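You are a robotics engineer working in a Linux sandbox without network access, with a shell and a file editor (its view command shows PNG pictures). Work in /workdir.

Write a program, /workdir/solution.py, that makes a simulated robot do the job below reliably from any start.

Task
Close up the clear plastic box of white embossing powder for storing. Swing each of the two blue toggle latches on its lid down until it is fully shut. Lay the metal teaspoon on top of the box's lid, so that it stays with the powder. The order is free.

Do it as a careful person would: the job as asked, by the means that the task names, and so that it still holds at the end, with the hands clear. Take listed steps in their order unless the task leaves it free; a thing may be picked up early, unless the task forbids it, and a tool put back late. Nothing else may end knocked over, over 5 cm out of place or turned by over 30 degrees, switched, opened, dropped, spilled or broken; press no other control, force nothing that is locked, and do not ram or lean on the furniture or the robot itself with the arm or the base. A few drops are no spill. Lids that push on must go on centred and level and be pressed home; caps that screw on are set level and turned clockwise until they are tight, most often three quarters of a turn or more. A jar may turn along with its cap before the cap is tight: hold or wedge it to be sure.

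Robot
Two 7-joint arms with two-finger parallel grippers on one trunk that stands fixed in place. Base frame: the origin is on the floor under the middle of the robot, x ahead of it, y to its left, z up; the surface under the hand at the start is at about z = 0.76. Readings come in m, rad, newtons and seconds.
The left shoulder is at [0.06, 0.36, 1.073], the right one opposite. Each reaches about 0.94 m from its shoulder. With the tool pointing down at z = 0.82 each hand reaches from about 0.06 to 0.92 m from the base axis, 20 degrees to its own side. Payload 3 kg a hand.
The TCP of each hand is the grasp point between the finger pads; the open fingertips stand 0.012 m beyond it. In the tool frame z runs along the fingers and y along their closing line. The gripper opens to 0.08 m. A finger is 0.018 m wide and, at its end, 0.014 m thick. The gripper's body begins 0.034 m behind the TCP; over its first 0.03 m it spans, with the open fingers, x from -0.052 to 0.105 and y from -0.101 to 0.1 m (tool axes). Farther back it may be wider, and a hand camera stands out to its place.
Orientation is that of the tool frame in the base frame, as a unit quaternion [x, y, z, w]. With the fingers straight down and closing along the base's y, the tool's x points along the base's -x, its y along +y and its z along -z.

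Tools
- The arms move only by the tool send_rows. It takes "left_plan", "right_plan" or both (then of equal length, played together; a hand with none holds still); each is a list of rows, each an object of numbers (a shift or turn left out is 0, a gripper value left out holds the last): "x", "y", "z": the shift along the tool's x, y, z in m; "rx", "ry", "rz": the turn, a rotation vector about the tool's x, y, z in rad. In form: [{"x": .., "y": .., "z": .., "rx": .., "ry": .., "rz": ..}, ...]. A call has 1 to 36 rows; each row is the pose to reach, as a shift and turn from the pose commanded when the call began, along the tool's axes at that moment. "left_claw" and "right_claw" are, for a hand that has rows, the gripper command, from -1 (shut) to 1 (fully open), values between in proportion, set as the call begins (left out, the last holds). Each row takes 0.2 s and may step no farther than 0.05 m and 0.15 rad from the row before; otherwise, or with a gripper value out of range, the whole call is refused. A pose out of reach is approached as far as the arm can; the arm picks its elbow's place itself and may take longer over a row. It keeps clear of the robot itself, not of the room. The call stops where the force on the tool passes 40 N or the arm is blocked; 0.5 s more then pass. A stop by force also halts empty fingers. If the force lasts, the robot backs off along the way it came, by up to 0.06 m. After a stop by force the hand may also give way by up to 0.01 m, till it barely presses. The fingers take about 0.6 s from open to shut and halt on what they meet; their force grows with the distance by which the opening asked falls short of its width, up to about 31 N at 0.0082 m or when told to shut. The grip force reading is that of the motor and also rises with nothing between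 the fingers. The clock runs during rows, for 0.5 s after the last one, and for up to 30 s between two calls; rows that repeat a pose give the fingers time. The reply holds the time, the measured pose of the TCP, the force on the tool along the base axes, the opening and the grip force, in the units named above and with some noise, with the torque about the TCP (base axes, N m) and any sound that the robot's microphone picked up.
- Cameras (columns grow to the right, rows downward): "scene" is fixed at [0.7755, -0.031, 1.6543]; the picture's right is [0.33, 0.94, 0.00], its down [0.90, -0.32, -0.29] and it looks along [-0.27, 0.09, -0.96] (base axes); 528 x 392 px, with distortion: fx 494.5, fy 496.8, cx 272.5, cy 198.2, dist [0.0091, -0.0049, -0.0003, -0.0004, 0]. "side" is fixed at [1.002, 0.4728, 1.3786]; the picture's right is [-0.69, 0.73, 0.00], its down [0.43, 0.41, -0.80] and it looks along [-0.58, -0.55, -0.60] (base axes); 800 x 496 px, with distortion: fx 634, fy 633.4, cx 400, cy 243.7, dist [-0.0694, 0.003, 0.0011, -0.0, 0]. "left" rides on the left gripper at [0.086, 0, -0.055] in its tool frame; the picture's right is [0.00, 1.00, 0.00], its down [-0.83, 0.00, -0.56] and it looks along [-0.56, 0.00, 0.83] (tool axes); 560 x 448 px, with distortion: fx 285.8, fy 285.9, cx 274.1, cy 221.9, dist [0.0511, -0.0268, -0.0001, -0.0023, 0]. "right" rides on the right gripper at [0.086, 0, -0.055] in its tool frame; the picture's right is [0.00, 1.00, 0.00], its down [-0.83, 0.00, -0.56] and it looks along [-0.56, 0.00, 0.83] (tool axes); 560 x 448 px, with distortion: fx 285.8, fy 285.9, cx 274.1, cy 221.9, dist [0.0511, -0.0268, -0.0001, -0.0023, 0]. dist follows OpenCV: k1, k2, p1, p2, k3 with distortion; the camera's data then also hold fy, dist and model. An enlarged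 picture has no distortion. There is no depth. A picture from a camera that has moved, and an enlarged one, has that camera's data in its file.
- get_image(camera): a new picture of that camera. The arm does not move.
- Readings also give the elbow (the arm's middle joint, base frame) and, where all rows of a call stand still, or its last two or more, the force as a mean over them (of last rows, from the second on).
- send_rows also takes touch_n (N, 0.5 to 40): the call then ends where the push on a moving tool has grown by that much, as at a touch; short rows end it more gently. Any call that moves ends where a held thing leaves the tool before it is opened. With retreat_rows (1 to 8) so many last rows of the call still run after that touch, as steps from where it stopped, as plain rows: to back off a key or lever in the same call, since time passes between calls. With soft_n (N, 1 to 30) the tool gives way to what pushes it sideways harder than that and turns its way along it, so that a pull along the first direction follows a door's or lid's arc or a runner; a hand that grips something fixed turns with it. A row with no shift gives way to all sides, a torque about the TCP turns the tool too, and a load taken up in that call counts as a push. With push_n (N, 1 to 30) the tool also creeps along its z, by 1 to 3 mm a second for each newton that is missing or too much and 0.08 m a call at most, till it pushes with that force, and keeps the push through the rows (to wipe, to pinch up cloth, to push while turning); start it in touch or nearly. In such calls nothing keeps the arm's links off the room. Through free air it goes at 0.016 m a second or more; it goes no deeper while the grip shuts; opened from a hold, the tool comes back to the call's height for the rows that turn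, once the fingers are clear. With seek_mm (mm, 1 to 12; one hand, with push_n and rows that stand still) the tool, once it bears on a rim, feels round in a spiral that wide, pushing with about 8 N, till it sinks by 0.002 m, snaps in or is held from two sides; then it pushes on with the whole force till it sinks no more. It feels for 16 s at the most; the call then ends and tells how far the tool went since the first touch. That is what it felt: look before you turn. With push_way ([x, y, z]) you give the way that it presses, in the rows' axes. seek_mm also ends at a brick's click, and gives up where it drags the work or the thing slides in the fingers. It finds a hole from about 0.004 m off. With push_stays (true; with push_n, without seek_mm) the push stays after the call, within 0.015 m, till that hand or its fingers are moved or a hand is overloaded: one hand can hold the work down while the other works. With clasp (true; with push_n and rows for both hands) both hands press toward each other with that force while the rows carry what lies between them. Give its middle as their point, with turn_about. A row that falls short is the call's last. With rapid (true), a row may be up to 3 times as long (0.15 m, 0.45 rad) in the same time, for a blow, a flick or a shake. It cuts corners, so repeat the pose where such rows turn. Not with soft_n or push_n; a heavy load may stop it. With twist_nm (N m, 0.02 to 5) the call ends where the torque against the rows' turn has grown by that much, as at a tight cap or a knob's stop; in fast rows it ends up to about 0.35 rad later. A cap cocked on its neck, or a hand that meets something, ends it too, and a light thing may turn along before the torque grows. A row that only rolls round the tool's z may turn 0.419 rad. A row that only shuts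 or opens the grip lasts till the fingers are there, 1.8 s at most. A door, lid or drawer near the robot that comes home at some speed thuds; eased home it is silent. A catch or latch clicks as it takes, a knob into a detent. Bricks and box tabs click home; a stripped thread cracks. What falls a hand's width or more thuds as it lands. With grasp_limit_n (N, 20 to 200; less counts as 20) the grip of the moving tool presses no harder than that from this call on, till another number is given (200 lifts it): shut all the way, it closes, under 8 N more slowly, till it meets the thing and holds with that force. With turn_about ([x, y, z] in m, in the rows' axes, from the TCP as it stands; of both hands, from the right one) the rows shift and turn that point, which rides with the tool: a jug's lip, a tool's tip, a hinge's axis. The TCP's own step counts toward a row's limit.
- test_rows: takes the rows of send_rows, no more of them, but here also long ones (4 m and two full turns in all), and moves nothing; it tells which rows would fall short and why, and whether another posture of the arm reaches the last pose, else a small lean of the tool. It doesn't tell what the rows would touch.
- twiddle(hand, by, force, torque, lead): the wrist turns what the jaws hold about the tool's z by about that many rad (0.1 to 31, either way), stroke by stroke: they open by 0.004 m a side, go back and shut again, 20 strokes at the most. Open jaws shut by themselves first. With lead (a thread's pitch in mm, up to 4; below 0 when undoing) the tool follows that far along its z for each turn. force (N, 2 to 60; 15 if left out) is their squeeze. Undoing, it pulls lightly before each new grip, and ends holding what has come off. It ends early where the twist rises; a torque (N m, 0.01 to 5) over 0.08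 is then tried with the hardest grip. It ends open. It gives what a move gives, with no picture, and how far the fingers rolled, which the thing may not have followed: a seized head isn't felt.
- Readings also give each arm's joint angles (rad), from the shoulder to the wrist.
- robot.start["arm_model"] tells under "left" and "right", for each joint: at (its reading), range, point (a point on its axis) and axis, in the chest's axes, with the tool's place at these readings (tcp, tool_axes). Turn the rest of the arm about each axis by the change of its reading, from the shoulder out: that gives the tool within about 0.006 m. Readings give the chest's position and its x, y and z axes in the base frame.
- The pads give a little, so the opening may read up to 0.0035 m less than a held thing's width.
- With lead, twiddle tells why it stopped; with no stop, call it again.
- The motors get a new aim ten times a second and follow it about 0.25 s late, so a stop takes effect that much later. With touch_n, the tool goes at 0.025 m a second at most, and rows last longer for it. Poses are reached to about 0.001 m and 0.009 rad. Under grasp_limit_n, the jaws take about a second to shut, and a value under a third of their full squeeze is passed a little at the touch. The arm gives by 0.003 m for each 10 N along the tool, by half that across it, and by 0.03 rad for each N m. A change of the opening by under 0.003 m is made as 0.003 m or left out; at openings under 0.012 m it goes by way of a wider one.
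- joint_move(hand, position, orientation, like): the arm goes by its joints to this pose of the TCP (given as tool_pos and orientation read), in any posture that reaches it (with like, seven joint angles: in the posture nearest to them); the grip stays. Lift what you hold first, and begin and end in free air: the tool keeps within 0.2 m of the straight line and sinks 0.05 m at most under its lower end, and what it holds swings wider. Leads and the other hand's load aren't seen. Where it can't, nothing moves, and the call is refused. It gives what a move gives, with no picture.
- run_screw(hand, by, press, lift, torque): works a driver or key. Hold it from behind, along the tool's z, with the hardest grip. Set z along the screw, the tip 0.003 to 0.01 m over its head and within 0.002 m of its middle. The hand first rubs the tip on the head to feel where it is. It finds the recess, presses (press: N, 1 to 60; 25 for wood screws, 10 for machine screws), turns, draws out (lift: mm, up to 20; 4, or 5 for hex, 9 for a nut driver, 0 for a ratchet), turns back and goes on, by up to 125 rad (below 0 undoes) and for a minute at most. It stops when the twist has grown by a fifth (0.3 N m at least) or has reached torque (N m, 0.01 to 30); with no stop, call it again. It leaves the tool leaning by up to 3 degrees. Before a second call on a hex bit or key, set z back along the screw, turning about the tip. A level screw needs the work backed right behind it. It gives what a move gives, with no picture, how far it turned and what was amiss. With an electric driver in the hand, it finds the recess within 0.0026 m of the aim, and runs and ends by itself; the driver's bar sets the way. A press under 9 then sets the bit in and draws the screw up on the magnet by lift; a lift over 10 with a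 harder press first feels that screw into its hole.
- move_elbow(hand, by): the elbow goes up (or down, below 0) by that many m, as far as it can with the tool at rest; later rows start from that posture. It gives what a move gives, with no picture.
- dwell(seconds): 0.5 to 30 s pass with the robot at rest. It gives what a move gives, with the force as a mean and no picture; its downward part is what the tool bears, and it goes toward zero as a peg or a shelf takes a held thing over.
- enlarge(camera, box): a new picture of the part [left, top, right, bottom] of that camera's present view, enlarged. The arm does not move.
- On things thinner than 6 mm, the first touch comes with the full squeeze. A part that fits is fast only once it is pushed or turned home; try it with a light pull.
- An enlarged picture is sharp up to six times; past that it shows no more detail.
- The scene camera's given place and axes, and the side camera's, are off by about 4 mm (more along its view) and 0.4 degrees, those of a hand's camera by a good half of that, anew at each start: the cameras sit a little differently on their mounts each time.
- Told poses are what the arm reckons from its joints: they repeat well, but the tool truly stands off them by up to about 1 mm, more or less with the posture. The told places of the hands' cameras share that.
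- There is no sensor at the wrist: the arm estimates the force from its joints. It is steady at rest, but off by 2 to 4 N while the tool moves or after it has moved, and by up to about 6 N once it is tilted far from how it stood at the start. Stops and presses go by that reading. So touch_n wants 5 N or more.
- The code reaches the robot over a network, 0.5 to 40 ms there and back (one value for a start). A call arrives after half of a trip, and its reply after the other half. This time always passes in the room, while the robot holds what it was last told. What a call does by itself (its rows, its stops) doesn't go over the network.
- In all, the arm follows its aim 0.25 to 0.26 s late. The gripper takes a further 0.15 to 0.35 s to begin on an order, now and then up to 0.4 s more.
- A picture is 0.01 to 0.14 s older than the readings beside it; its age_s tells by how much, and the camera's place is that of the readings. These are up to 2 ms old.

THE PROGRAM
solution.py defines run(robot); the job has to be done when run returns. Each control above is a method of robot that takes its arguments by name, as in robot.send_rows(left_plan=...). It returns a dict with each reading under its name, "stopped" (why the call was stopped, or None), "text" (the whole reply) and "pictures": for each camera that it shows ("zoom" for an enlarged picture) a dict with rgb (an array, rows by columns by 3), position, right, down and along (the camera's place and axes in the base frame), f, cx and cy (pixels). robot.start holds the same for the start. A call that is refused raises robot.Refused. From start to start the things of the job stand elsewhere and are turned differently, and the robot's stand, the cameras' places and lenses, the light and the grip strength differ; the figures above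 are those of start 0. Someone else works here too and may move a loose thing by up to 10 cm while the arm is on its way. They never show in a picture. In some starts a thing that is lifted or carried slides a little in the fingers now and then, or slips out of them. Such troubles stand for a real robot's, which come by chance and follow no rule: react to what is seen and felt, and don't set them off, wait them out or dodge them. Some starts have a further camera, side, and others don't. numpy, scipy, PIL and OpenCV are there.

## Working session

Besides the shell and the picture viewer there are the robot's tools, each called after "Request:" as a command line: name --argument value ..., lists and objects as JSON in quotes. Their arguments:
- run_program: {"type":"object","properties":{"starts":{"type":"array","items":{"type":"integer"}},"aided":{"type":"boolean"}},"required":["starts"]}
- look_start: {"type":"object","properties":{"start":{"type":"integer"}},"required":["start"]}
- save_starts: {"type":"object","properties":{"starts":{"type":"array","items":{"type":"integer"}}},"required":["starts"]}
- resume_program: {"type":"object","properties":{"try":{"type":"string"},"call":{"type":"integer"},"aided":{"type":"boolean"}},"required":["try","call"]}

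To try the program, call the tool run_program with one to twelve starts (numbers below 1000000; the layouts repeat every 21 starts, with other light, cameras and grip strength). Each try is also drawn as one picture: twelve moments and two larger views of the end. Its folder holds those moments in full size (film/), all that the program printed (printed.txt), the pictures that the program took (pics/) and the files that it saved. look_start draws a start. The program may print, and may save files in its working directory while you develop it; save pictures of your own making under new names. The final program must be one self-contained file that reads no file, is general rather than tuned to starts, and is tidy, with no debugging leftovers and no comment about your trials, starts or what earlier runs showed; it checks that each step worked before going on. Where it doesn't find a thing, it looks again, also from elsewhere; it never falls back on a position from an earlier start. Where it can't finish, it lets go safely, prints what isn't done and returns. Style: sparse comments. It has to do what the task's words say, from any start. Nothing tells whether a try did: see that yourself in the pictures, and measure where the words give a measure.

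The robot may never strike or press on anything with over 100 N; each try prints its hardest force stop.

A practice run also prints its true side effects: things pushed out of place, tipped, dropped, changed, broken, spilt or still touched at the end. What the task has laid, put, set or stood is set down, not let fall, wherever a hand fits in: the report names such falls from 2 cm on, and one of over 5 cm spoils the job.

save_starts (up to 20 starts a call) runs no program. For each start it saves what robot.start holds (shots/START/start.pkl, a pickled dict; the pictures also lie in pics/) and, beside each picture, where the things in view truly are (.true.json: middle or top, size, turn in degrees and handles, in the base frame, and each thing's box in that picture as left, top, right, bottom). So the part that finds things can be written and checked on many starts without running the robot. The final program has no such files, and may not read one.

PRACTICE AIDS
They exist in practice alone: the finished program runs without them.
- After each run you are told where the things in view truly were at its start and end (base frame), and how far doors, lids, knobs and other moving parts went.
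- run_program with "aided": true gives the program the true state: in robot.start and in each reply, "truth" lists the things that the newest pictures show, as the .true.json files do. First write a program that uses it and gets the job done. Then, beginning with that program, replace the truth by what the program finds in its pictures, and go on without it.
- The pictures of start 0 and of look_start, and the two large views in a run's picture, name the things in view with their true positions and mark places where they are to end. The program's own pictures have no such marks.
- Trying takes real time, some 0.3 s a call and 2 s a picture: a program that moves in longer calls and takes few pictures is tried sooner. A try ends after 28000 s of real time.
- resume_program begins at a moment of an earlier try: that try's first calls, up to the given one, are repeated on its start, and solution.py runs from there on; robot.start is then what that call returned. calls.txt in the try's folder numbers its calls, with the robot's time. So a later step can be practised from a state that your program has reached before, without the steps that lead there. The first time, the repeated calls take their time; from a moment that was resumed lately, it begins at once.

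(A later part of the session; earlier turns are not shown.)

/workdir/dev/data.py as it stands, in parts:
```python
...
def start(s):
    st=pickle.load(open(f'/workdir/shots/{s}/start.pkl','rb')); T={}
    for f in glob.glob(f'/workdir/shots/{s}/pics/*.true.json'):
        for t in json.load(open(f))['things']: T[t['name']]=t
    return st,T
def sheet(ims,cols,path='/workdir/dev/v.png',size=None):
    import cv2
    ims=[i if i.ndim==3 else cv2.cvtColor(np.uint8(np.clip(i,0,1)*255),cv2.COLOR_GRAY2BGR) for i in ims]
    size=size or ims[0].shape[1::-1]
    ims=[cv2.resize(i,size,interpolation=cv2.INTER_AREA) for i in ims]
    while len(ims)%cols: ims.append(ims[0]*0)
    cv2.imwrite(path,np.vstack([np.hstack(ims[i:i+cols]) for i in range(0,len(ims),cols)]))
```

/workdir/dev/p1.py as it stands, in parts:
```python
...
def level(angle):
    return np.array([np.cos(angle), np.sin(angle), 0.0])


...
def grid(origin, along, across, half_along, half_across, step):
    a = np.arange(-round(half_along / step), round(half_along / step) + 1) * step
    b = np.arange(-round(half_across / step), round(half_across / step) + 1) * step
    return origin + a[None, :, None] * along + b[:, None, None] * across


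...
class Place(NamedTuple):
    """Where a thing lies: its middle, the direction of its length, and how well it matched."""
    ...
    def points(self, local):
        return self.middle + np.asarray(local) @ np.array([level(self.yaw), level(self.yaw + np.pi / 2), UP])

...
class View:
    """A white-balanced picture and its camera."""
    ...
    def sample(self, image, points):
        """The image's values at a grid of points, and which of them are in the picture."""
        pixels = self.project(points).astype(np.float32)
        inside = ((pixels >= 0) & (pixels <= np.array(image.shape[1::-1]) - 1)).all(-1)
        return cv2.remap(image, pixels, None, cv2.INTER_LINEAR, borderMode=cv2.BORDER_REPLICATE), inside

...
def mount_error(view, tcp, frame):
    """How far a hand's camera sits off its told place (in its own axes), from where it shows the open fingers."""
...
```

```bash
cd /workdir; cat dev/core.py; echo ------; cat dev/data.py; echo -----; sed -n '/^def run/,$p' solution.py; for s in 3 9 19; do ls runs/009_start$s; cat runs/009_start$s/log.txt; done
```

```text
import numpy as np, cv2, pickle
from scipy.spatial.transform import Rotation as Rot
UP=np.array([0,0,1.0])
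def unit(v):
    v=np.asarray(v,float); return v/np.linalg.norm(v)
def down_frame(xdir,lean=0.0):
    x=unit([xdir[0],xdir[1],0]); z=-UP
    R=np.column_stack([x,np.cross(z,x),z])
    return R@Rot.from_rotvec([0,lean,0]).as_matrix()
class Rig:
    def __init__(s,robot):
        s.r=robot; s.last=robot.start; s.n=0; s.truth={}; s.note(robot.start)
    def note(s,rep):
        if 'left_tool_pos' in rep: s.last=rep
        for t in (rep.get('truth') or []): s.truth[t['name']]=t
        return rep
    def pose(s,h):
        return np.array(s.last[h+'_tool_pos']),Rot.from_quat(s.last[h+'_orientation']).as_matrix()
    def rows(s,h,pts):
        p0,R0=s.pose(h); out=[]
        for p,R in pts:
            d=R0.T@(p-p0); w=Rot.from_matrix(R0.T@R).as_rotvec()
            out.append(dict(zip(('x','y','z','rx','ry','rz'),map(float,[*d,*w]))))
        return out
    def line(s,h,p,R,n):
        p0,R0=s.pose(h); w=Rot.from_matrix(R0.T@R).as_rotvec()
        return [(p0+(p-p0)*k/n,R0@Rot.from_rotvec(w*k/n).as_matrix()) for k in range(1,n+1)]
    def move(s,goals,step=0.04,claw=None,**kw):
        n=1
        for h,(p,R) in goals.items():
            p0,R0=s.pose(h)
            n=max(n,int(np.ceil(np.linalg.norm(p-p0)/step)),int(np.ceil(Rot.from_matrix(R0.T@R).magnitude()/0.14)))
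        a={h+'_plan':s.rows(h,s.line(h,np.asarray(p,float),R,n)) for h,(p,R) in goals.items()}
        if claw is not None:
            for h in goals: a[h+'_claw']=claw
        rep=s.note(s.r.send_rows(**a,**kw))
        print('move',rep['stopped'],{h:(np.round(s.pose(h)[0]-goals[h][0],4).tolist(),rep[h+'_ft_force']) for h in goals})
        return rep
    def shot(s,cam,name,box=None):
        rep=s.note(s.r.get_image(camera=cam) if box is None else s.r.enlarge(camera=cam,box=box))
        p=rep['pictures'][cam if box is None else 'zoom']
        pickle.dump((p,dict(s.truth)),open(name+'.pkl','wb'))
        cv2.imwrite(name+'.png',p['rgb'][:,:,::-1])
        return p
def project(p,X):
    X=np.atleast_2d(X)-p['position']
    c=np.stack([X@p['right'],X@p['down'],X@p['along']],-1)
    K=np.array([[p['f'],0,p['cx']],[0,p.get('fy',p['f']),p['cy']],[0,0,1]])
    return cv2.projectPoints(c,np.zeros(3),np.zeros(3),K,np.asarray(p.get('dist',np.zeros(5)),float))[0][:,0]
------
import sys,pickle,json,glob; sys.path.insert(0,'/workdir/dev')
import numpy as np
def start(s):
    st=pickle.load(open(f'/workdir/shots/{s}/start.pkl','rb')); T={}
    for f in glob.glob(f'/workdir/shots/{s}/pics/*.true.json'):
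        for t in json.load(open(f))['things']: T[t['name']]=t
    return st,T
def sheet(ims,cols,path='/workdir/dev/v.png',size=None):
    import cv2
    ims=[i if i.ndim==3 else cv2.cvtColor(np.uint8(np.clip(i,0,1)*255),cv2.COLOR_GRAY2BGR) for i in ims]
    size=size or ims[0].shape[1::-1]
    ims=[cv2.resize(i,size,interpolation=cv2.INTER_AREA) for i in ims]
    while len(ims)%cols: ims.append(ims[0]*0)
    cv2.imwrite(path,np.vstack([np.hstack(ims[i:i+cols]) for i in range(0,len(ims),cols)]))
-----
def run(robot):
    g=Rig(robot); log=open('log.txt','w',buffering=1)
    pickle.dump(robot.start,open('start.pkl','wb'))
    T=g.truth; rng=np.random.default_rng(int(robot.start['left_tool_pos'][0]*1e4))
    pl=np.array(T['left powder box latch']['pivot']); pr=np.array(T['right powder box latch']['pivot'])
    u=unit((pl-pr)*[1,1,0]); v=np.cross(UP,u); c=(pl+pr)/2
    P={'left':(pl,u),'right':(pr,-u)}
    def at(d,h): return {k:(p+o*(d+0.009)+UP*(h+0.012),down_frame(o)) for k,(p,o) in P.items()}
    def both(n):
        g.shot('left','l'+n); g.shot('right','r'+n)
    g.move(at(0.0,0.12)); both('open')
    g.move(at(0.0105,0.04)); both('low')
    for i,hh in enumerate((0.0,-0.007)):
        g.move(at(0.0105,0.018),claw=-0.3)
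        g.move(at(0.0105,hh),step=0.003)
        g.move(at(0.0105,0.02))
        g.move(at(0.0,0.12),claw=1); both(f'half{i}')
    g.move(at(0.0105,0.018),claw=-0.3)
    g.move(at(0.0105,-0.019),step=0.004,touch_n=8)
    g.move(at(0.002,-0.019),step=0.001,touch_n=6)
    g.move(at(0.02,-0.019),step=0.005)
    g.move(at(0.0,0.12),claw=1); both('shut')
    park={'left':(np.array([0.5,0.42,1.0]),fr(0)),'right':(np.array([0.5,-0.42,1.0]),fr(0))}
    g.move(park); g.shot('scene','scene0')
    sp=np.array(T['teaspoon']['centre'])
    h=min(('left','right'),key=lambda k:abs(np.hypot(sp[0]-0.06,sp[1]-(0.36 if k=='left' else -0.36))-0.5))
    sh=np.array([0.06,0.36 if h=='left' else -0.36])
    def head(p,yaw): az=np.arctan2(p[1]-sh[1],p[0]-sh[0]); return fr(az+wrap(yaw-az,np.pi))
    def goal():
        t=T['teaspoon']; sp=np.array(t['centre']); yaw=np.radians(t['yaw']); print(t,file=log)
        p=sp-0.004*np.array([np.cos(yaw),np.sin(yaw),0]); p[2]=t['foot_top_z'][0]+0.012
        return p,head(p,yaw)
    def pick(n):
        p,R=goal(); g.move({h:(p+UP*0.13,R)},claw=1); g.shot(h,f'hi{n}')
        p,R=goal(); g.move({h:(p+UP*0.045,R)},claw=0); g.shot(h,f'mid{n}')
        p,R=goal(); g.move({h:(p+UP*0.012,R)}); g.move({h:(p-UP*0.008,R)},step=0.002,touch_n=6)
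        q=g.pose(h)[0]; rep=g.move({h:(q+UP*0.001,R)},claw=-1); print('touch',q,'grip',rep[h+'_grip_width'],file=log)
        rep=g.move({h:(np.array([q[0],q[1],0.86]),R)},step=0.015); print('lift',rep[h+'_grip_width'],rep['stopped'],file=log); g.shot(h,f'held{n}')
    pick(0)
    R=head(c,np.arctan2(u[1],u[0]))
    rep=g.move({h:(c+UP*0.045,R)},step=0.025); print('carry',rep[h+'_grip_width'],rep['stopped'],file=log); g.shot(h,'over')
    g.move({h:(c+UP*0.022,R)},step=0.01); g.move({h:(c+UP*0.005,R)},step=0.002,touch_n=6)
    p=g.pose(h)[0]; g.move({h:(p,R)},claw=-0.3); g.move({h:(p+UP*0.03,R)},step=0.01); g.move({h:(p+UP*0.14,R)},claw=1)
    g.move(park); g.move(at(0.0,0.12)); both('done'); g.move(park)
    for n,spot in enumerate((c+v*0.15,c+v*0.22+u*0.05),1):
        pick(n)
        p=np.array([spot[0],spot[1],0.86]); R=head(p,np.arctan2(v[1],v[0])+rng.uniform(-0.5,0.5))
        g.move({h:(p,R)},step=0.025); g.move({h:(p,R)},claw=0.2); g.move({h:(p+UP*0.05,R)},claw=1); g.shot(h,f'fell{n}')
        g.move(park); g.shot('scene',f'scene{n}')
    pick(3)
calls.txt
fell1.pkl
fell1.png
fell2.pkl
fell2.png
film
film.png
held0.pkl
held0.png
held1.pkl
held1.png
held2.pkl
held2.png
held3.pkl
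held3.png
hi0.pkl
hi0.png
hi1.pkl
hi1.png
hi2.pkl
hi2.png
hi3.pkl
hi3.png
ldone.pkl
ldone.png
lhalf0.pkl
lhalf0.png
lhalf1.pkl
lhalf1.png
llow.pkl
llow.png
log.txt
lopen.pkl
lopen.png
lshut.pkl
lshut.png
mid0.pkl
mid0.png
mid1.pkl
mid1.png
mid2.pkl
mid2.png
mid3.pkl
mid3.png
over.pkl
over.png
pics
printed.txt
rdone.pkl
rdone.png
rhalf0.pkl
rhalf0.png
rhalf1.pkl
rhalf1.png
rlow.pkl
rlow.png
ropen.pkl
ropen.png
rshut.pkl
rshut.png
scene0.pkl
scene0.png
scene1.pkl
scene1.png
scene2.pkl
scene2.png
solution.py
start.pkl
{'name': 'teaspoon', 'centre': [0.297, 0.21, 0.767], 'size': [0.14, 0.029, 0.014], 'yaw': 137.0, 'tilt': 0, 'foot_top_z': [0.76, 0.774], 'handles': [[0.311, 0.197, 0.767]]}
{'name': 'teaspoon', 'centre': [0.297, 0.21, 0.767], 'size': [0.14, 0.029, 0.014], 'yaw': 137.0, 'tilt': 0, 'foot_top_z': [0.76, 0.774], 'handles': [[0.311, 0.197, 0.767]]}
{'name': 'teaspoon', 'centre': [0.297, 0.21, 0.767], 'size': [0.14, 0.029, 0.014], 'yaw': 137.0, 'tilt': 0, 'foot_top_z': [0.76, 0.774], 'handles': [[0.311, 0.197, 0.767]]}
touch [0.3005 0.2077 0.7725] grip 0.0054
lift 0.0 stopped in row 5 (right hand): the held thing left the tool; the commanded pose is now the measured one
carry 0.0 None
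{'name': 'teaspoon', 'centre': [0.303, 0.204, 0.767], 'size': [0.14, 0.029, 0.014], 'yaw': 137.0, 'tilt': 0, 'foot_top_z': [0.76, 0.774], 'handles': [[0.317, 0.191, 0.767]]}
{'name': 'teaspoon', 'centre': [0.303, 0.204, 0.767], 'size': [0.14, 0.029, 0.014], 'yaw': 137.0, 'tilt': 0, 'foot_top_z': [0.76, 0.774], 'handles': [[0.317, 0.191, 0.767]]}
{'name': 'teaspoon', 'centre': [0.318, 0.176, 0.767], 'size': [0.14, 0.029, 0.014], 'yaw': 138.0, 'tilt': 0, 'foot_top_z': [0.76, 0.774], 'handles': [[0.333, 0.163, 0.767]]}
touch [0.3214 0.1731 0.778 ] grip 0.0032
lift 0.0022 None
{'name': 'teaspoon', 'centre': [0.487, -0.015, 0.767], 'size': [0.14, 0.029, 0.014], 'yaw': 53.0, 'tilt': 177, 'foot_top_z': [0.758, 0.775], 'handles': [[0.476, -0.03, 0.767]]}
{'name': 'teaspoon', 'centre': [0.487, -0.015, 0.767], 'size': [0.14, 0.029, 0.014], 'yaw': 53.0, 'tilt': 177, 'foot_top_z': [0.758, 0.775], 'handles': [[0.476, -0.03, 0.767]]}
{'name': 'teaspoon', 'centre': [0.487, -0.015, 0.767], 'size': [0.14, 0.029, 0.014], 'yaw': 53.0, 'tilt': 177, 'foot_top_z': [0.758, 0.775], 'handles': [[0.476, -0.03, 0.767]]}
touch [ 0.4849 -0.0186  0.7726] grip 0.0056
lift 0.0053 None
{'name': 'teaspoon', 'centre': [0.438, -0.001, 0.767], 'size': [0.14, 0.029, 0.014], 'yaw': 19.0, 'tilt': 0, 'foot_top_z': [0.76, 0.774], 'handles': [[0.42, -0.008, 0.767]]}
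{'name': 'teaspoon', 'centre': [0.438, -0.001, 0.767], 'size': [0.14, 0.029, 0.014], 'yaw': 19.0, 'tilt': 0, 'foot_top_z': [0.76, 0.774], 'handles': [[0.42, -0.008, 0.767]]}
{'name': 'teaspoon', 'centre': [0.438, -0.001, 0.767], 'size': [0.14, 0.029, 0.014], 'yaw': 19.0, 'tilt': 0, 'foot_top_z': [0.76, 0.774], 'handles': [[0.42, -0.008, 0.767]]}
touch [ 0.435  -0.0028  0.7725] grip 0.0056
lift 0.0056 None
calls.txt
fell1.pkl
fell1.png
fell2.pkl
fell2.png
film
film.png
held0.pkl
held0.png
held1.pkl
held1.png
held2.pkl
held2.png
held3.pkl
held3.png
hi0.pkl
hi0.png
hi1.pkl
hi1.png
hi2.pkl
hi2.png
hi3.pkl
hi3.png
ldone.pkl
ldone.png
lhalf0.pkl
lhalf0.png
lhalf1.pkl
lhalf1.png
llow.pkl
llow.png
log.txt
lopen.pkl
lopen.png
lshut.pkl
lshut.png
mid0.pkl
mid0.png
mid1.pkl
mid1.png
mid2.pkl
mid2.png
mid3.pkl
mid3.png
over.pkl
over.png
pics
printed.txt
rdone.pkl
rdone.png
rhalf0.pkl
rhalf0.png
rhalf1.pkl
rhalf1.png
rlow.pkl
rlow.png
ropen.pkl
ropen.png
rshut.pkl
rshut.png
scene0.pkl
scene0.png
scene1.pkl
scene1.png
scene2.pkl
scene2.png
solution.py
start.pkl
{'name': 'teaspoon', 'centre': [0.473, 0.37, 0.767], 'size': [0.14, 0.029, 0.014], 'yaw': -120.0, 'tilt': 0, 'foot_top_z': [0.76, 0.774], 'handles': [[0.483, 0.387, 0.767]]}
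{'name': 'teaspoon', 'centre': [0.473, 0.37, 0.767], 'size': [0.14, 0.029, 0.014], 'yaw': -120.0, 'tilt': 0, 'foot_top_z': [0.76, 0.774], 'handles': [[0.483, 0.387, 0.767]]}
{'name': 'teaspoon', 'centre': [0.473, 0.37, 0.767], 'size': [0.14, 0.029, 0.014], 'yaw': -120.0, 'tilt': 0, 'foot_top_z': [0.76, 0.774], 'handles': [[0.483, 0.387, 0.767]]}
touch [0.4748 0.3739 0.7725] grip 0.0055
lift 0.0055 None
carry 0.0055 None
{'name': 'teaspoon', 'centre': [0.728, 0.021, 0.826], 'size': [0.14, 0.029, 0.014], 'yaw': 116.0, 'tilt': 0, 'foot_top_z': [0.819, 0.833], 'handles': [[0.737, 0.003, 0.825]]}
{'name': 'teaspoon', 'centre': [0.728, 0.021, 0.826], 'size': [0.14, 0.029, 0.014], 'yaw': 116.0, 'tilt': 0, 'foot_top_z': [0.819, 0.833], 'handles': [[0.737, 0.003, 0.825]]}
{'name': 'teaspoon', 'centre': [0.728, 0.021, 0.826], 'size': [0.14, 0.029, 0.014], 'yaw': 116.0, 'tilt': 0, 'foot_top_z': [0.819, 0.833], 'handles': [[0.737, 0.003, 0.825]]}
touch [0.7299 0.0162 0.8311] grip 0.0054
lift 0.0054 None
{'name': 'teaspoon', 'centre': [0.603, -0.044, 0.768], 'size': [0.14, 0.029, 0.014], 'yaw': -167.0, 'tilt': 2, 'foot_top_z': [0.759, 0.778], 'handles': [[0.622, -0.039, 0.769]]}
{'name': 'teaspoon', 'centre': [0.603, -0.044, 0.768], 'size': [0.14, 0.029, 0.014], 'yaw': -167.0, 'tilt': 2, 'foot_top_z': [0.759, 0.778], 'handles': [[0.622, -0.039, 0.769]]}
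{'name': 'teaspoon', 'centre': [0.603, -0.044, 0.768], 'size': [0.14, 0.029, 0.014], 'yaw': -167.0, 'tilt': 2, 'foot_top_z': [0.759, 0.778], 'handles': [[0.622, -0.039, 0.769]]}
touch [ 0.6073 -0.0429  0.7754] grip 0.0056
lift 0.0056 None
{'name': 'teaspoon', 'centre': [0.513, -0.041, 0.767], 'size': [0.14, 0.029, 0.014], 'yaw': 50.0, 'tilt': 13, 'foot_top_z': [0.757, 0.778], 'handles': [[0.501, -0.056, 0.767]]}
{'name': 'teaspoon', 'centre': [0.513, -0.041, 0.767], 'size': [0.14, 0.029, 0.014], 'yaw': 50.0, 'tilt': 13, 'foot_top_z': [0.757, 0.778], 'handles': [[0.501, -0.056, 0.767]]}
{'name': 'teaspoon', 'centre': [0.513, -0.041, 0.767], 'size': [0.14, 0.029, 0.014], 'yaw': 50.0, 'tilt': 13, 'foot_top_z': [0.757, 0.778], 'handles': [[0.501, -0.056, 0.767]]}
touch [ 0.5116 -0.0435  0.7724] grip 0.0052
lift 0.0052 None
calls.txt
fell1.pkl
fell1.png
fell2.pkl
fell2.png
film
film.png
held0.pkl
held0.png
held1.pkl
held1.png
held2.pkl
held2.png
held3.pkl
held3.png
hi0.pkl
hi0.png
hi1.pkl
hi1.png
hi2.pkl
hi2.png
hi3.pkl
hi3.png
ldone.pkl
ldone.png
lhalf0.pkl
lhalf0.png
lhalf1.pkl
lhalf1.png
llow.pkl
llow.png
log.txt
lopen.pkl
lopen.png
lshut.pkl
lshut.png
mid0.pkl
mid0.png
mid1.pkl
mid1.png
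mid2.pkl
mid2.png
mid3.pkl
mid3.png
over.pkl
over.png
pics
printed.txt
rdone.pkl
rdone.png
rhalf0.pkl
rhalf0.png
rhalf1.pkl
rhalf1.png
rlow.pkl
rlow.png
ropen.pkl
ropen.png
rshut.pkl
rshut.png
scene0.pkl
scene0.png
scene1.pkl
scene1.png
scene2.pkl
scene2.png
solution.py
start.pkl
{'name': 'teaspoon', 'centre': [0.252, 0.12, 0.767], 'size': [0.14, 0.029, 0.014], 'yaw': 87.0, 'tilt': 0, 'foot_top_z': [0.76, 0.774], 'handles': [[0.251, 0.101, 0.767]]}
{'name': 'teaspoon', 'centre': [0.252, 0.12, 0.767], 'size': [0.14, 0.029, 0.014], 'yaw': 87.0, 'tilt': 0, 'foot_top_z': [0.76, 0.774], 'handles': [[0.251, 0.101, 0.767]]}
{'name': 'teaspoon', 'centre': [0.252, 0.12, 0.767], 'size': [0.14, 0.029, 0.014], 'yaw': 87.0, 'tilt': 0, 'foot_top_z': [0.76, 0.774], 'handles': [[0.251, 0.101, 0.767]]}
touch [0.2522 0.1157 0.7725] grip 0.0055
lift 0.0055 None
carry 0.0055 None
{'name': 'teaspoon', 'centre': [0.68, 0.071, 0.826], 'size': [0.14, 0.029, 0.014], 'yaw': 116.0, 'tilt': 5, 'foot_top_z': [0.817, 0.834], 'handles': [[0.689, 0.053, 0.825]]}
{'name': 'teaspoon', 'centre': [0.68, 0.071, 0.826], 'size': [0.14, 0.029, 0.014], 'yaw': 116.0, 'tilt': 5, 'foot_top_z': [0.817, 0.834], 'handles': [[0.689, 0.053, 0.825]]}
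{'name': 'teaspoon', 'centre': [0.68, 0.071, 0.826], 'size': [0.14, 0.029, 0.014], 'yaw': 116.0, 'tilt': 5, 'foot_top_z': [0.817, 0.834], 'handles': [[0.689, 0.053, 0.825]]}
touch [0.6824 0.0678 0.8311] grip 0.0059
lift 0.0059 None
{'name': 'teaspoon', 'centre': [0.548, 0.003, 0.769], 'size': [0.14, 0.029, 0.014], 'yaw': 42.0, 'tilt': 13, 'foot_top_z': [0.757, 0.78], 'handles': [[0.534, -0.011, 0.768]]}
{'name': 'teaspoon', 'centre': [0.548, 0.003, 0.769], 'size': [0.14, 0.029, 0.014], 'yaw': 42.0, 'tilt': 13, 'foot_top_z': [0.757, 0.78], 'handles': [[0.534, -0.011, 0.768]]}
{'name': 'teaspoon', 'centre': [0.548, 0.003, 0.769], 'size': [0.14, 0.029, 0.014], 'yaw': 42.0, 'tilt': 13, 'foot_top_z': [0.757, 0.78], 'handles': [[0.534, -0.011, 0.768]]}
touch [ 5.453e-01 -6.000e-04  7.754e-01] grip 0.0055
lift 0.0055 None
{'name': 'teaspoon', 'centre': [0.445, 0.009, 0.767], 'size': [0.14, 0.029, 0.014], 'yaw': 35.0, 'tilt': 0, 'foot_top_z': [0.76, 0.774], 'handles': [[0.429, -0.002, 0.767]]}
{'name': 'teaspoon', 'centre': [0.445, 0.009, 0.767], 'size': [0.14, 0.029, 0.014], 'yaw': 35.0, 'tilt': 0, 'foot_top_z': [0.76, 0.774], 'handles': [[0.429, -0.002, 0.767]]}
{'name': 'teaspoon', 'centre': [0.401, -0.017, 0.767], 'size': [0.14, 0.029, 0.014], 'yaw': 35.0, 'tilt': 0, 'foot_top_z': [0.76, 0.774], 'handles': [[0.385, -0.028, 0.767]]}
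touch [ 0.3981 -0.019   0.7723] grip 0.0049
lift 0.0049 None
```

```bash
cd /workdir; cat runs/009_start3/calls.txt | cut -c1-200 | sed -n 25,70p; cat > dev/sh.py <<'E'
import sys; sys.path.insert(0,'/workdir/dev')
from data import *; import cv2
cols=int(sys.argv[1]); sheet([cv2.imread(f) for f in sys.argv[2:]],cols)
E
cd runs/009_start3; python /workdir/dev/sh.py 3 hi0.png mid0.png held0.png hi1.png mid1.png held1.png hi2.png mid2.png held2.png
```

```text
25 26.1 s get_image
26 29.8 s send_rows
27 29.8 s get_image
28 33.9 s send_rows
29 33.9 s get_image
30 35.0 s send_rows
31 35.0 s get_image
32 35.9 s send_rows
33 38.2 s send_rows
34 39.4 s send_rows
35 40.6 s send_rows
36 40.6 s get_image
37 44.8 s send_rows
38 44.8 s get_image
39 45.9 s send_rows
40 47.8 s send_rows
41 49.0 s send_rows
42 50.3 s send_rows
43 51.9 s send_rows
44 55.4 s send_rows
45 59.0 s send_rows
46 59.0 s get_image
47 59.0 s get_image
48 62.7 s send_rows
49 66.8 s send_rows
50 66.9 s get_image
51 68.0 s send_rows
52 68.0 s get_image
53 68.9 s send_rows
54 70.6 s send_rows
55 71.8 s send_rows
56 73.5 s send_rows
57 73.5 s get_image
58 75.3 s send_rows
59 77.4 s send_rows
60 78.8 s send_rows
61 78.8 s get_image
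62 81.5 s send_rows
63 81.5 s get_image
64 85.0 s send_rows
65 85.0 s get_image
66 86.9 s send_rows
67 86.9 s get_image
68 87.6 s send_rows
69 89.5 s send_rows
70 90.8 s send_rows
```

View /workdir/dev/v.png

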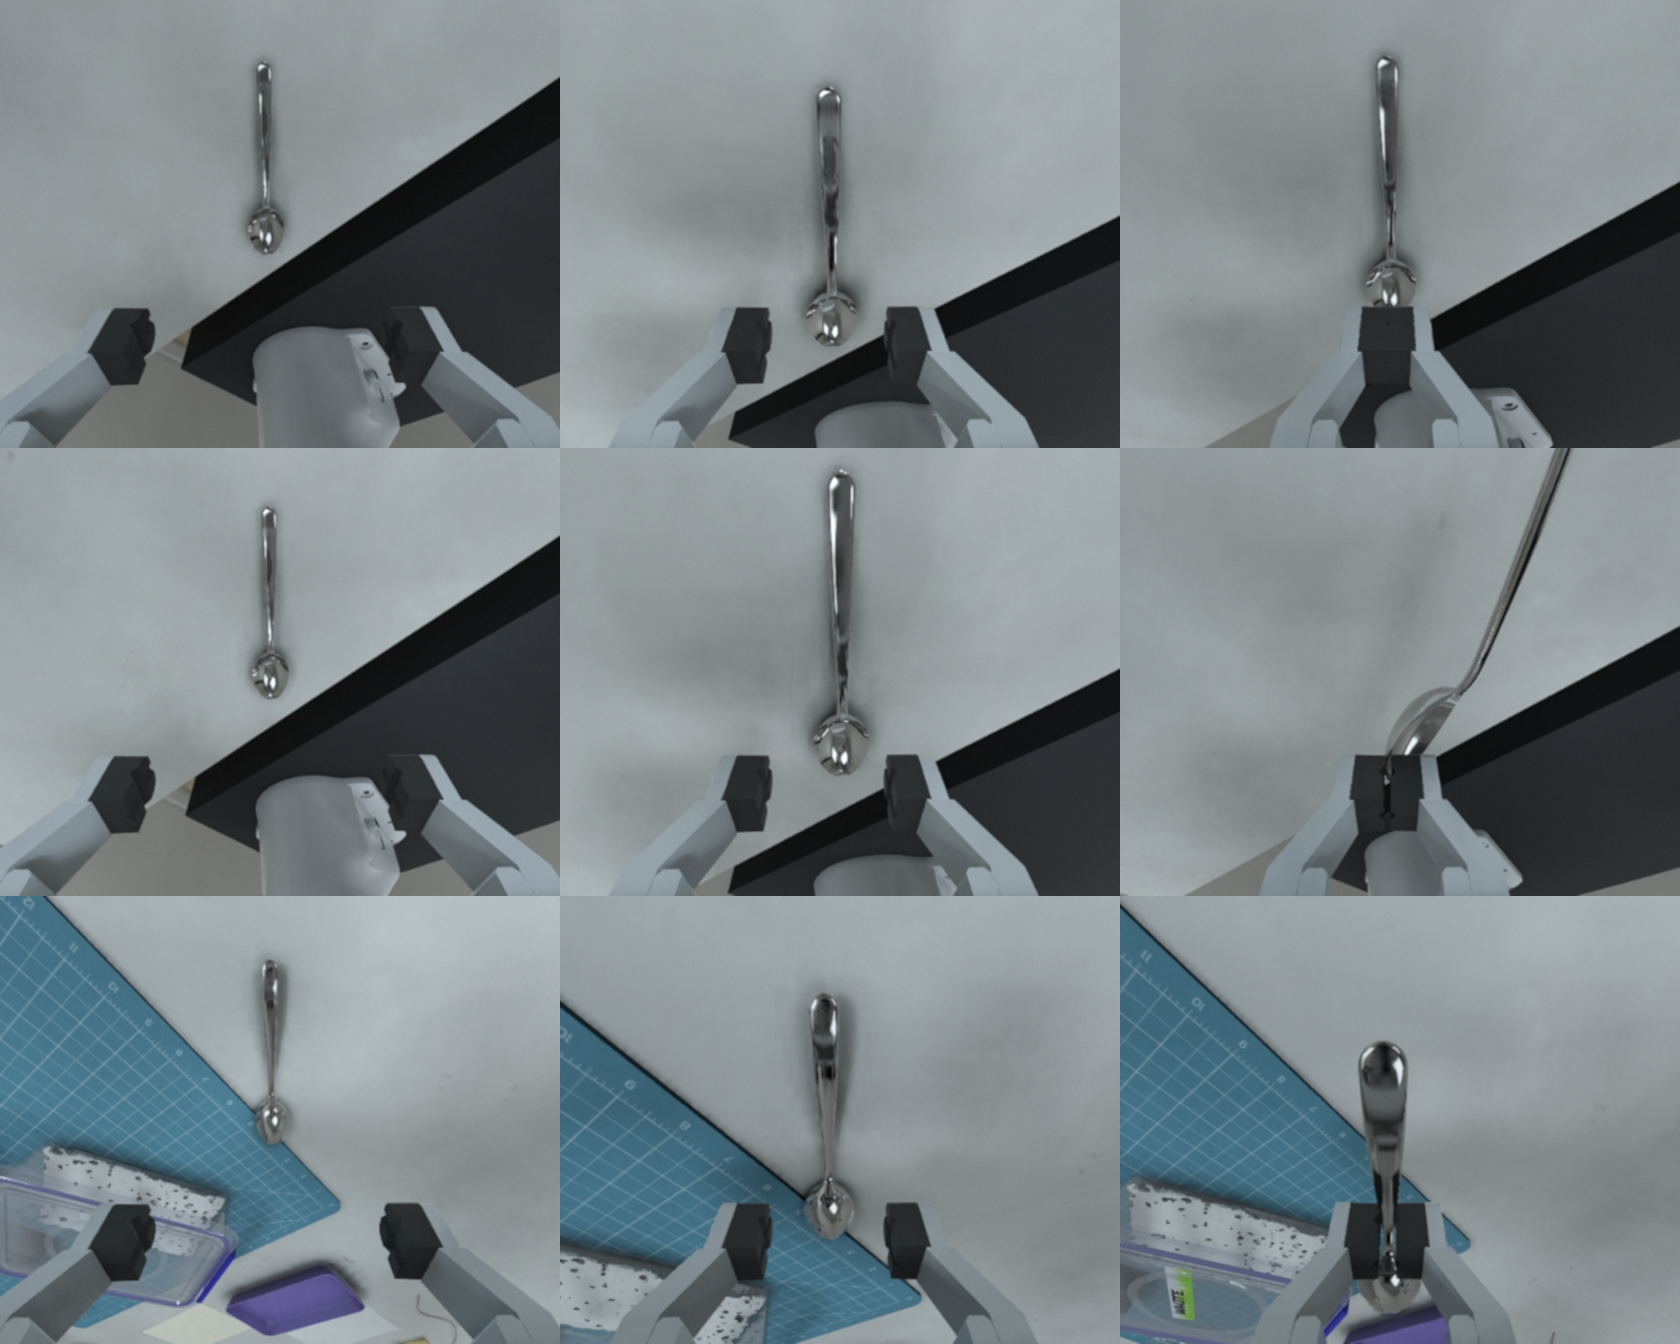

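```bash
cd /workdir/runs; python /workdir/dev/sh.py 3 009_start9/{hi1,mid1,over}.png 009_start19/{hi1,ldone,rdone}.png 009_start9/{hi2,hi3}.png 009_start19/hi2.png
```

```text
(no output)
```

View /workdir/dev/v.png

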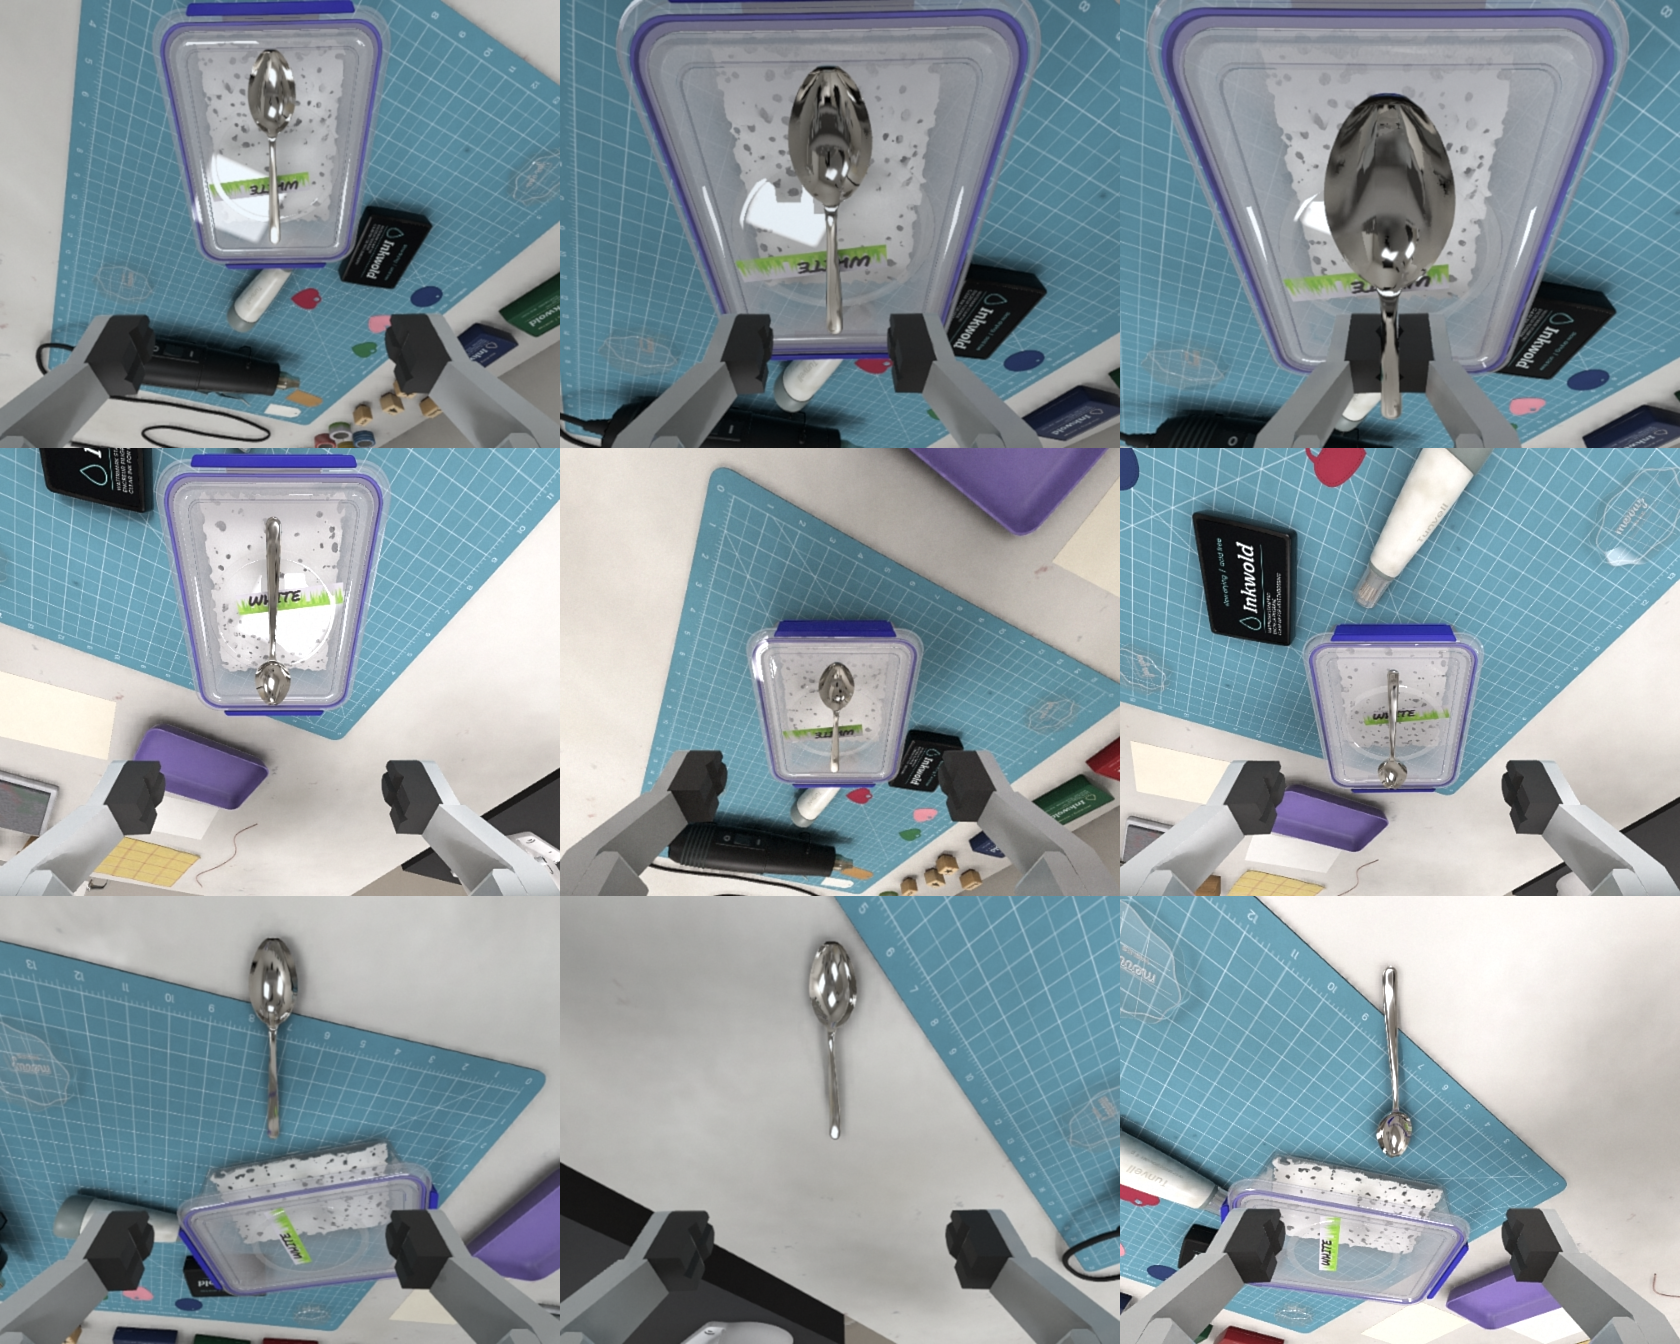

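```bash
cd /workdir/dev; cat t3.py | head -30; cat > hv.py <<'E'
import sys; sys.path.insert(0,'/workdir/dev')
import pickle,glob,os,numpy as np,cv2
from data import *
from scipy.spatial.transform import Rotation
_sh={}
def shifts(P,run):
    if run not in _sh:
        f=f'/workdir/runs/{run}/start.pkl'
        st=pickle.load(open(f,'rb')) if os.path.exists(f) else start(int(run.split('start')[1]))[0]
        _sh[run]={h:P.mount_error(P.View(st['pictures'][h]),np.array(st[h+'_tool_pos']),Rotation.from_quat(st[h+'_orientation']).as_matrix()) for h in ('left','right')}
    return _sh[run]
HAND={'009_start3':'right','009_start9':'left','009_start19':'right','008_start6':'left'}
def load(P,run,name,hand=None):
    p,T=pickle.load(open(f'/workdir/runs/{run}/{name}.pkl','rb')); v=P.View(p)
    if p['rgb'].shape[:2]==(448,560):
        if hand is None:
            hand={'l':'left','r':'right'}[name[0]] if name[0] in 'lr' else HAND[run]
        v.position+=v.axes@shifts(P,run)[hand]
    return v,T,p
E
grep -h "grip_width\|(right hand)\|(left hand)" ../runs/009_start{9,19}/printed.txt | head -3; grep -o "'left'\|'right'" ../runs/009_start9/printed.txt | tail -1;  grep -o "'left'\|'right'" ../runs/009_start19/printed.txt | tail -1; grep -o "{'left'\|{'right'" ../runs/008_start6/printed.txt | tail -8
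cat > t7.py <<'E'
from hv import *; import p1 as P
OUT=np.array([(-70,0,3),(-68.5,2.6,3),(-65,3.9,3.5),(-55,4,5),(-30,3.1,8),(0,2,11),(15,1.6,13.5),(22,2,13.5),(24.5,5,13),(28,9,12.5),(35,13,12.5),(44,14.3,12.5),(54,13,12.5),(62,9.5,12.5),(67.5,5,12.5),(70,0,12.5)])/1000
ims=[]
for run,n in [('009_start3','hi0'),('009_start3','mid0'),('009_start9','hi0'),('009_start9','mid0'),('009_start19','hi0'),('009_start19','mid0'),('009_start9','mid1'),('009_start3','hi2')]:
    v,T,p=load(P,run,n); t=T['teaspoon']; pl=P.Place(np.array([*t['centre'][:2],max(t['foot_top_z'][0],.76)]),np.radians(t['yaw']))
    g=P.grid(np.zeros(3),P.level(0),P.level(np.pi/2),0.08,0.022,0.0002); g[...,2]=np.interp(g[...,0],OUT[:,0],OUT[:,2])
    im=np.uint8(np.clip(v.sample(v.rgb,pl.points(g))[0],0,255))[:,:,::-1].copy()
    for s in (-1,1):
        for a,w,_ in OUT: cv2.circle(im,(round((a+.08)/.0002),round((s*w+.022)/.0002)),2,(0,0,255),-1)
    ims.append(im)
sheet(ims,2)
E
python t7.py
```

```text
import sys,time; sys.path.insert(0,'/workdir/dev')
import p1
from p1 import *; from data import *
np.set_printoptions(precision=2,suppress=True,linewidth=150)
E={}
for s in (0,6):
    st,T=start(s)
    for h in ('left','right'):
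        v=View(st['pictures'][h]); R=Rotation.from_quat(st[h+'_orientation']).as_matrix()
        E[s,h]=mount_error(v,np.array(st[h+'_tool_pos']),R)
D=[]
for run,s,names in (('008_start6',6,['lopen','ropen','lshut','rshut','sp_over','done']),('004_start0',0,['l0','r0','l3','r3'])):
  for n in names:
    p,T=pickle.load(open(f'runs/{run}/{n}.pkl','rb')); v=View(p); h='right' if n[0]=='r' else 'left'
    v.position+=v.axes@E[s,h]
    pl=np.array(T['left powder box latch']['pivot']); pr=np.array(T['right powder box latch']['pivot']); c=(pl+pr)/2+UP*0.001
    D.append((n,v,c,h,T[h+' powder box latch']['now']))
if __name__=='__main__':
  for a,b,r in ((.0875,.064,.016),(.0875,.064,.018),(.087,.064,.016),(.0865,.064,.016),(.087,.0635,.016),(.0865,.0635,.016),(.087,.0635,.014),(.087,.063,.016)):
    p1.GASKET_HALF=np.array([a,b]); p1.GASKET_CORNER=r; o=[]
    for n,v,c,h,_ in D:
        bx=find_box(v,Place(c,0)); u=level(bx.yaw); u*=np.sign(u[1])*(1 if h=='left' else -1); d=(bx.middle-c)*1000
        o.append([d@u,d[2],bx.score*100])
    o=np.array(o); print(a,b,r,o.mean(0),o[:,0],o[:,1])
{'left'
{'left'
{'left'
{'left'
{'left'
{'left'
{'left'
{'left'
```

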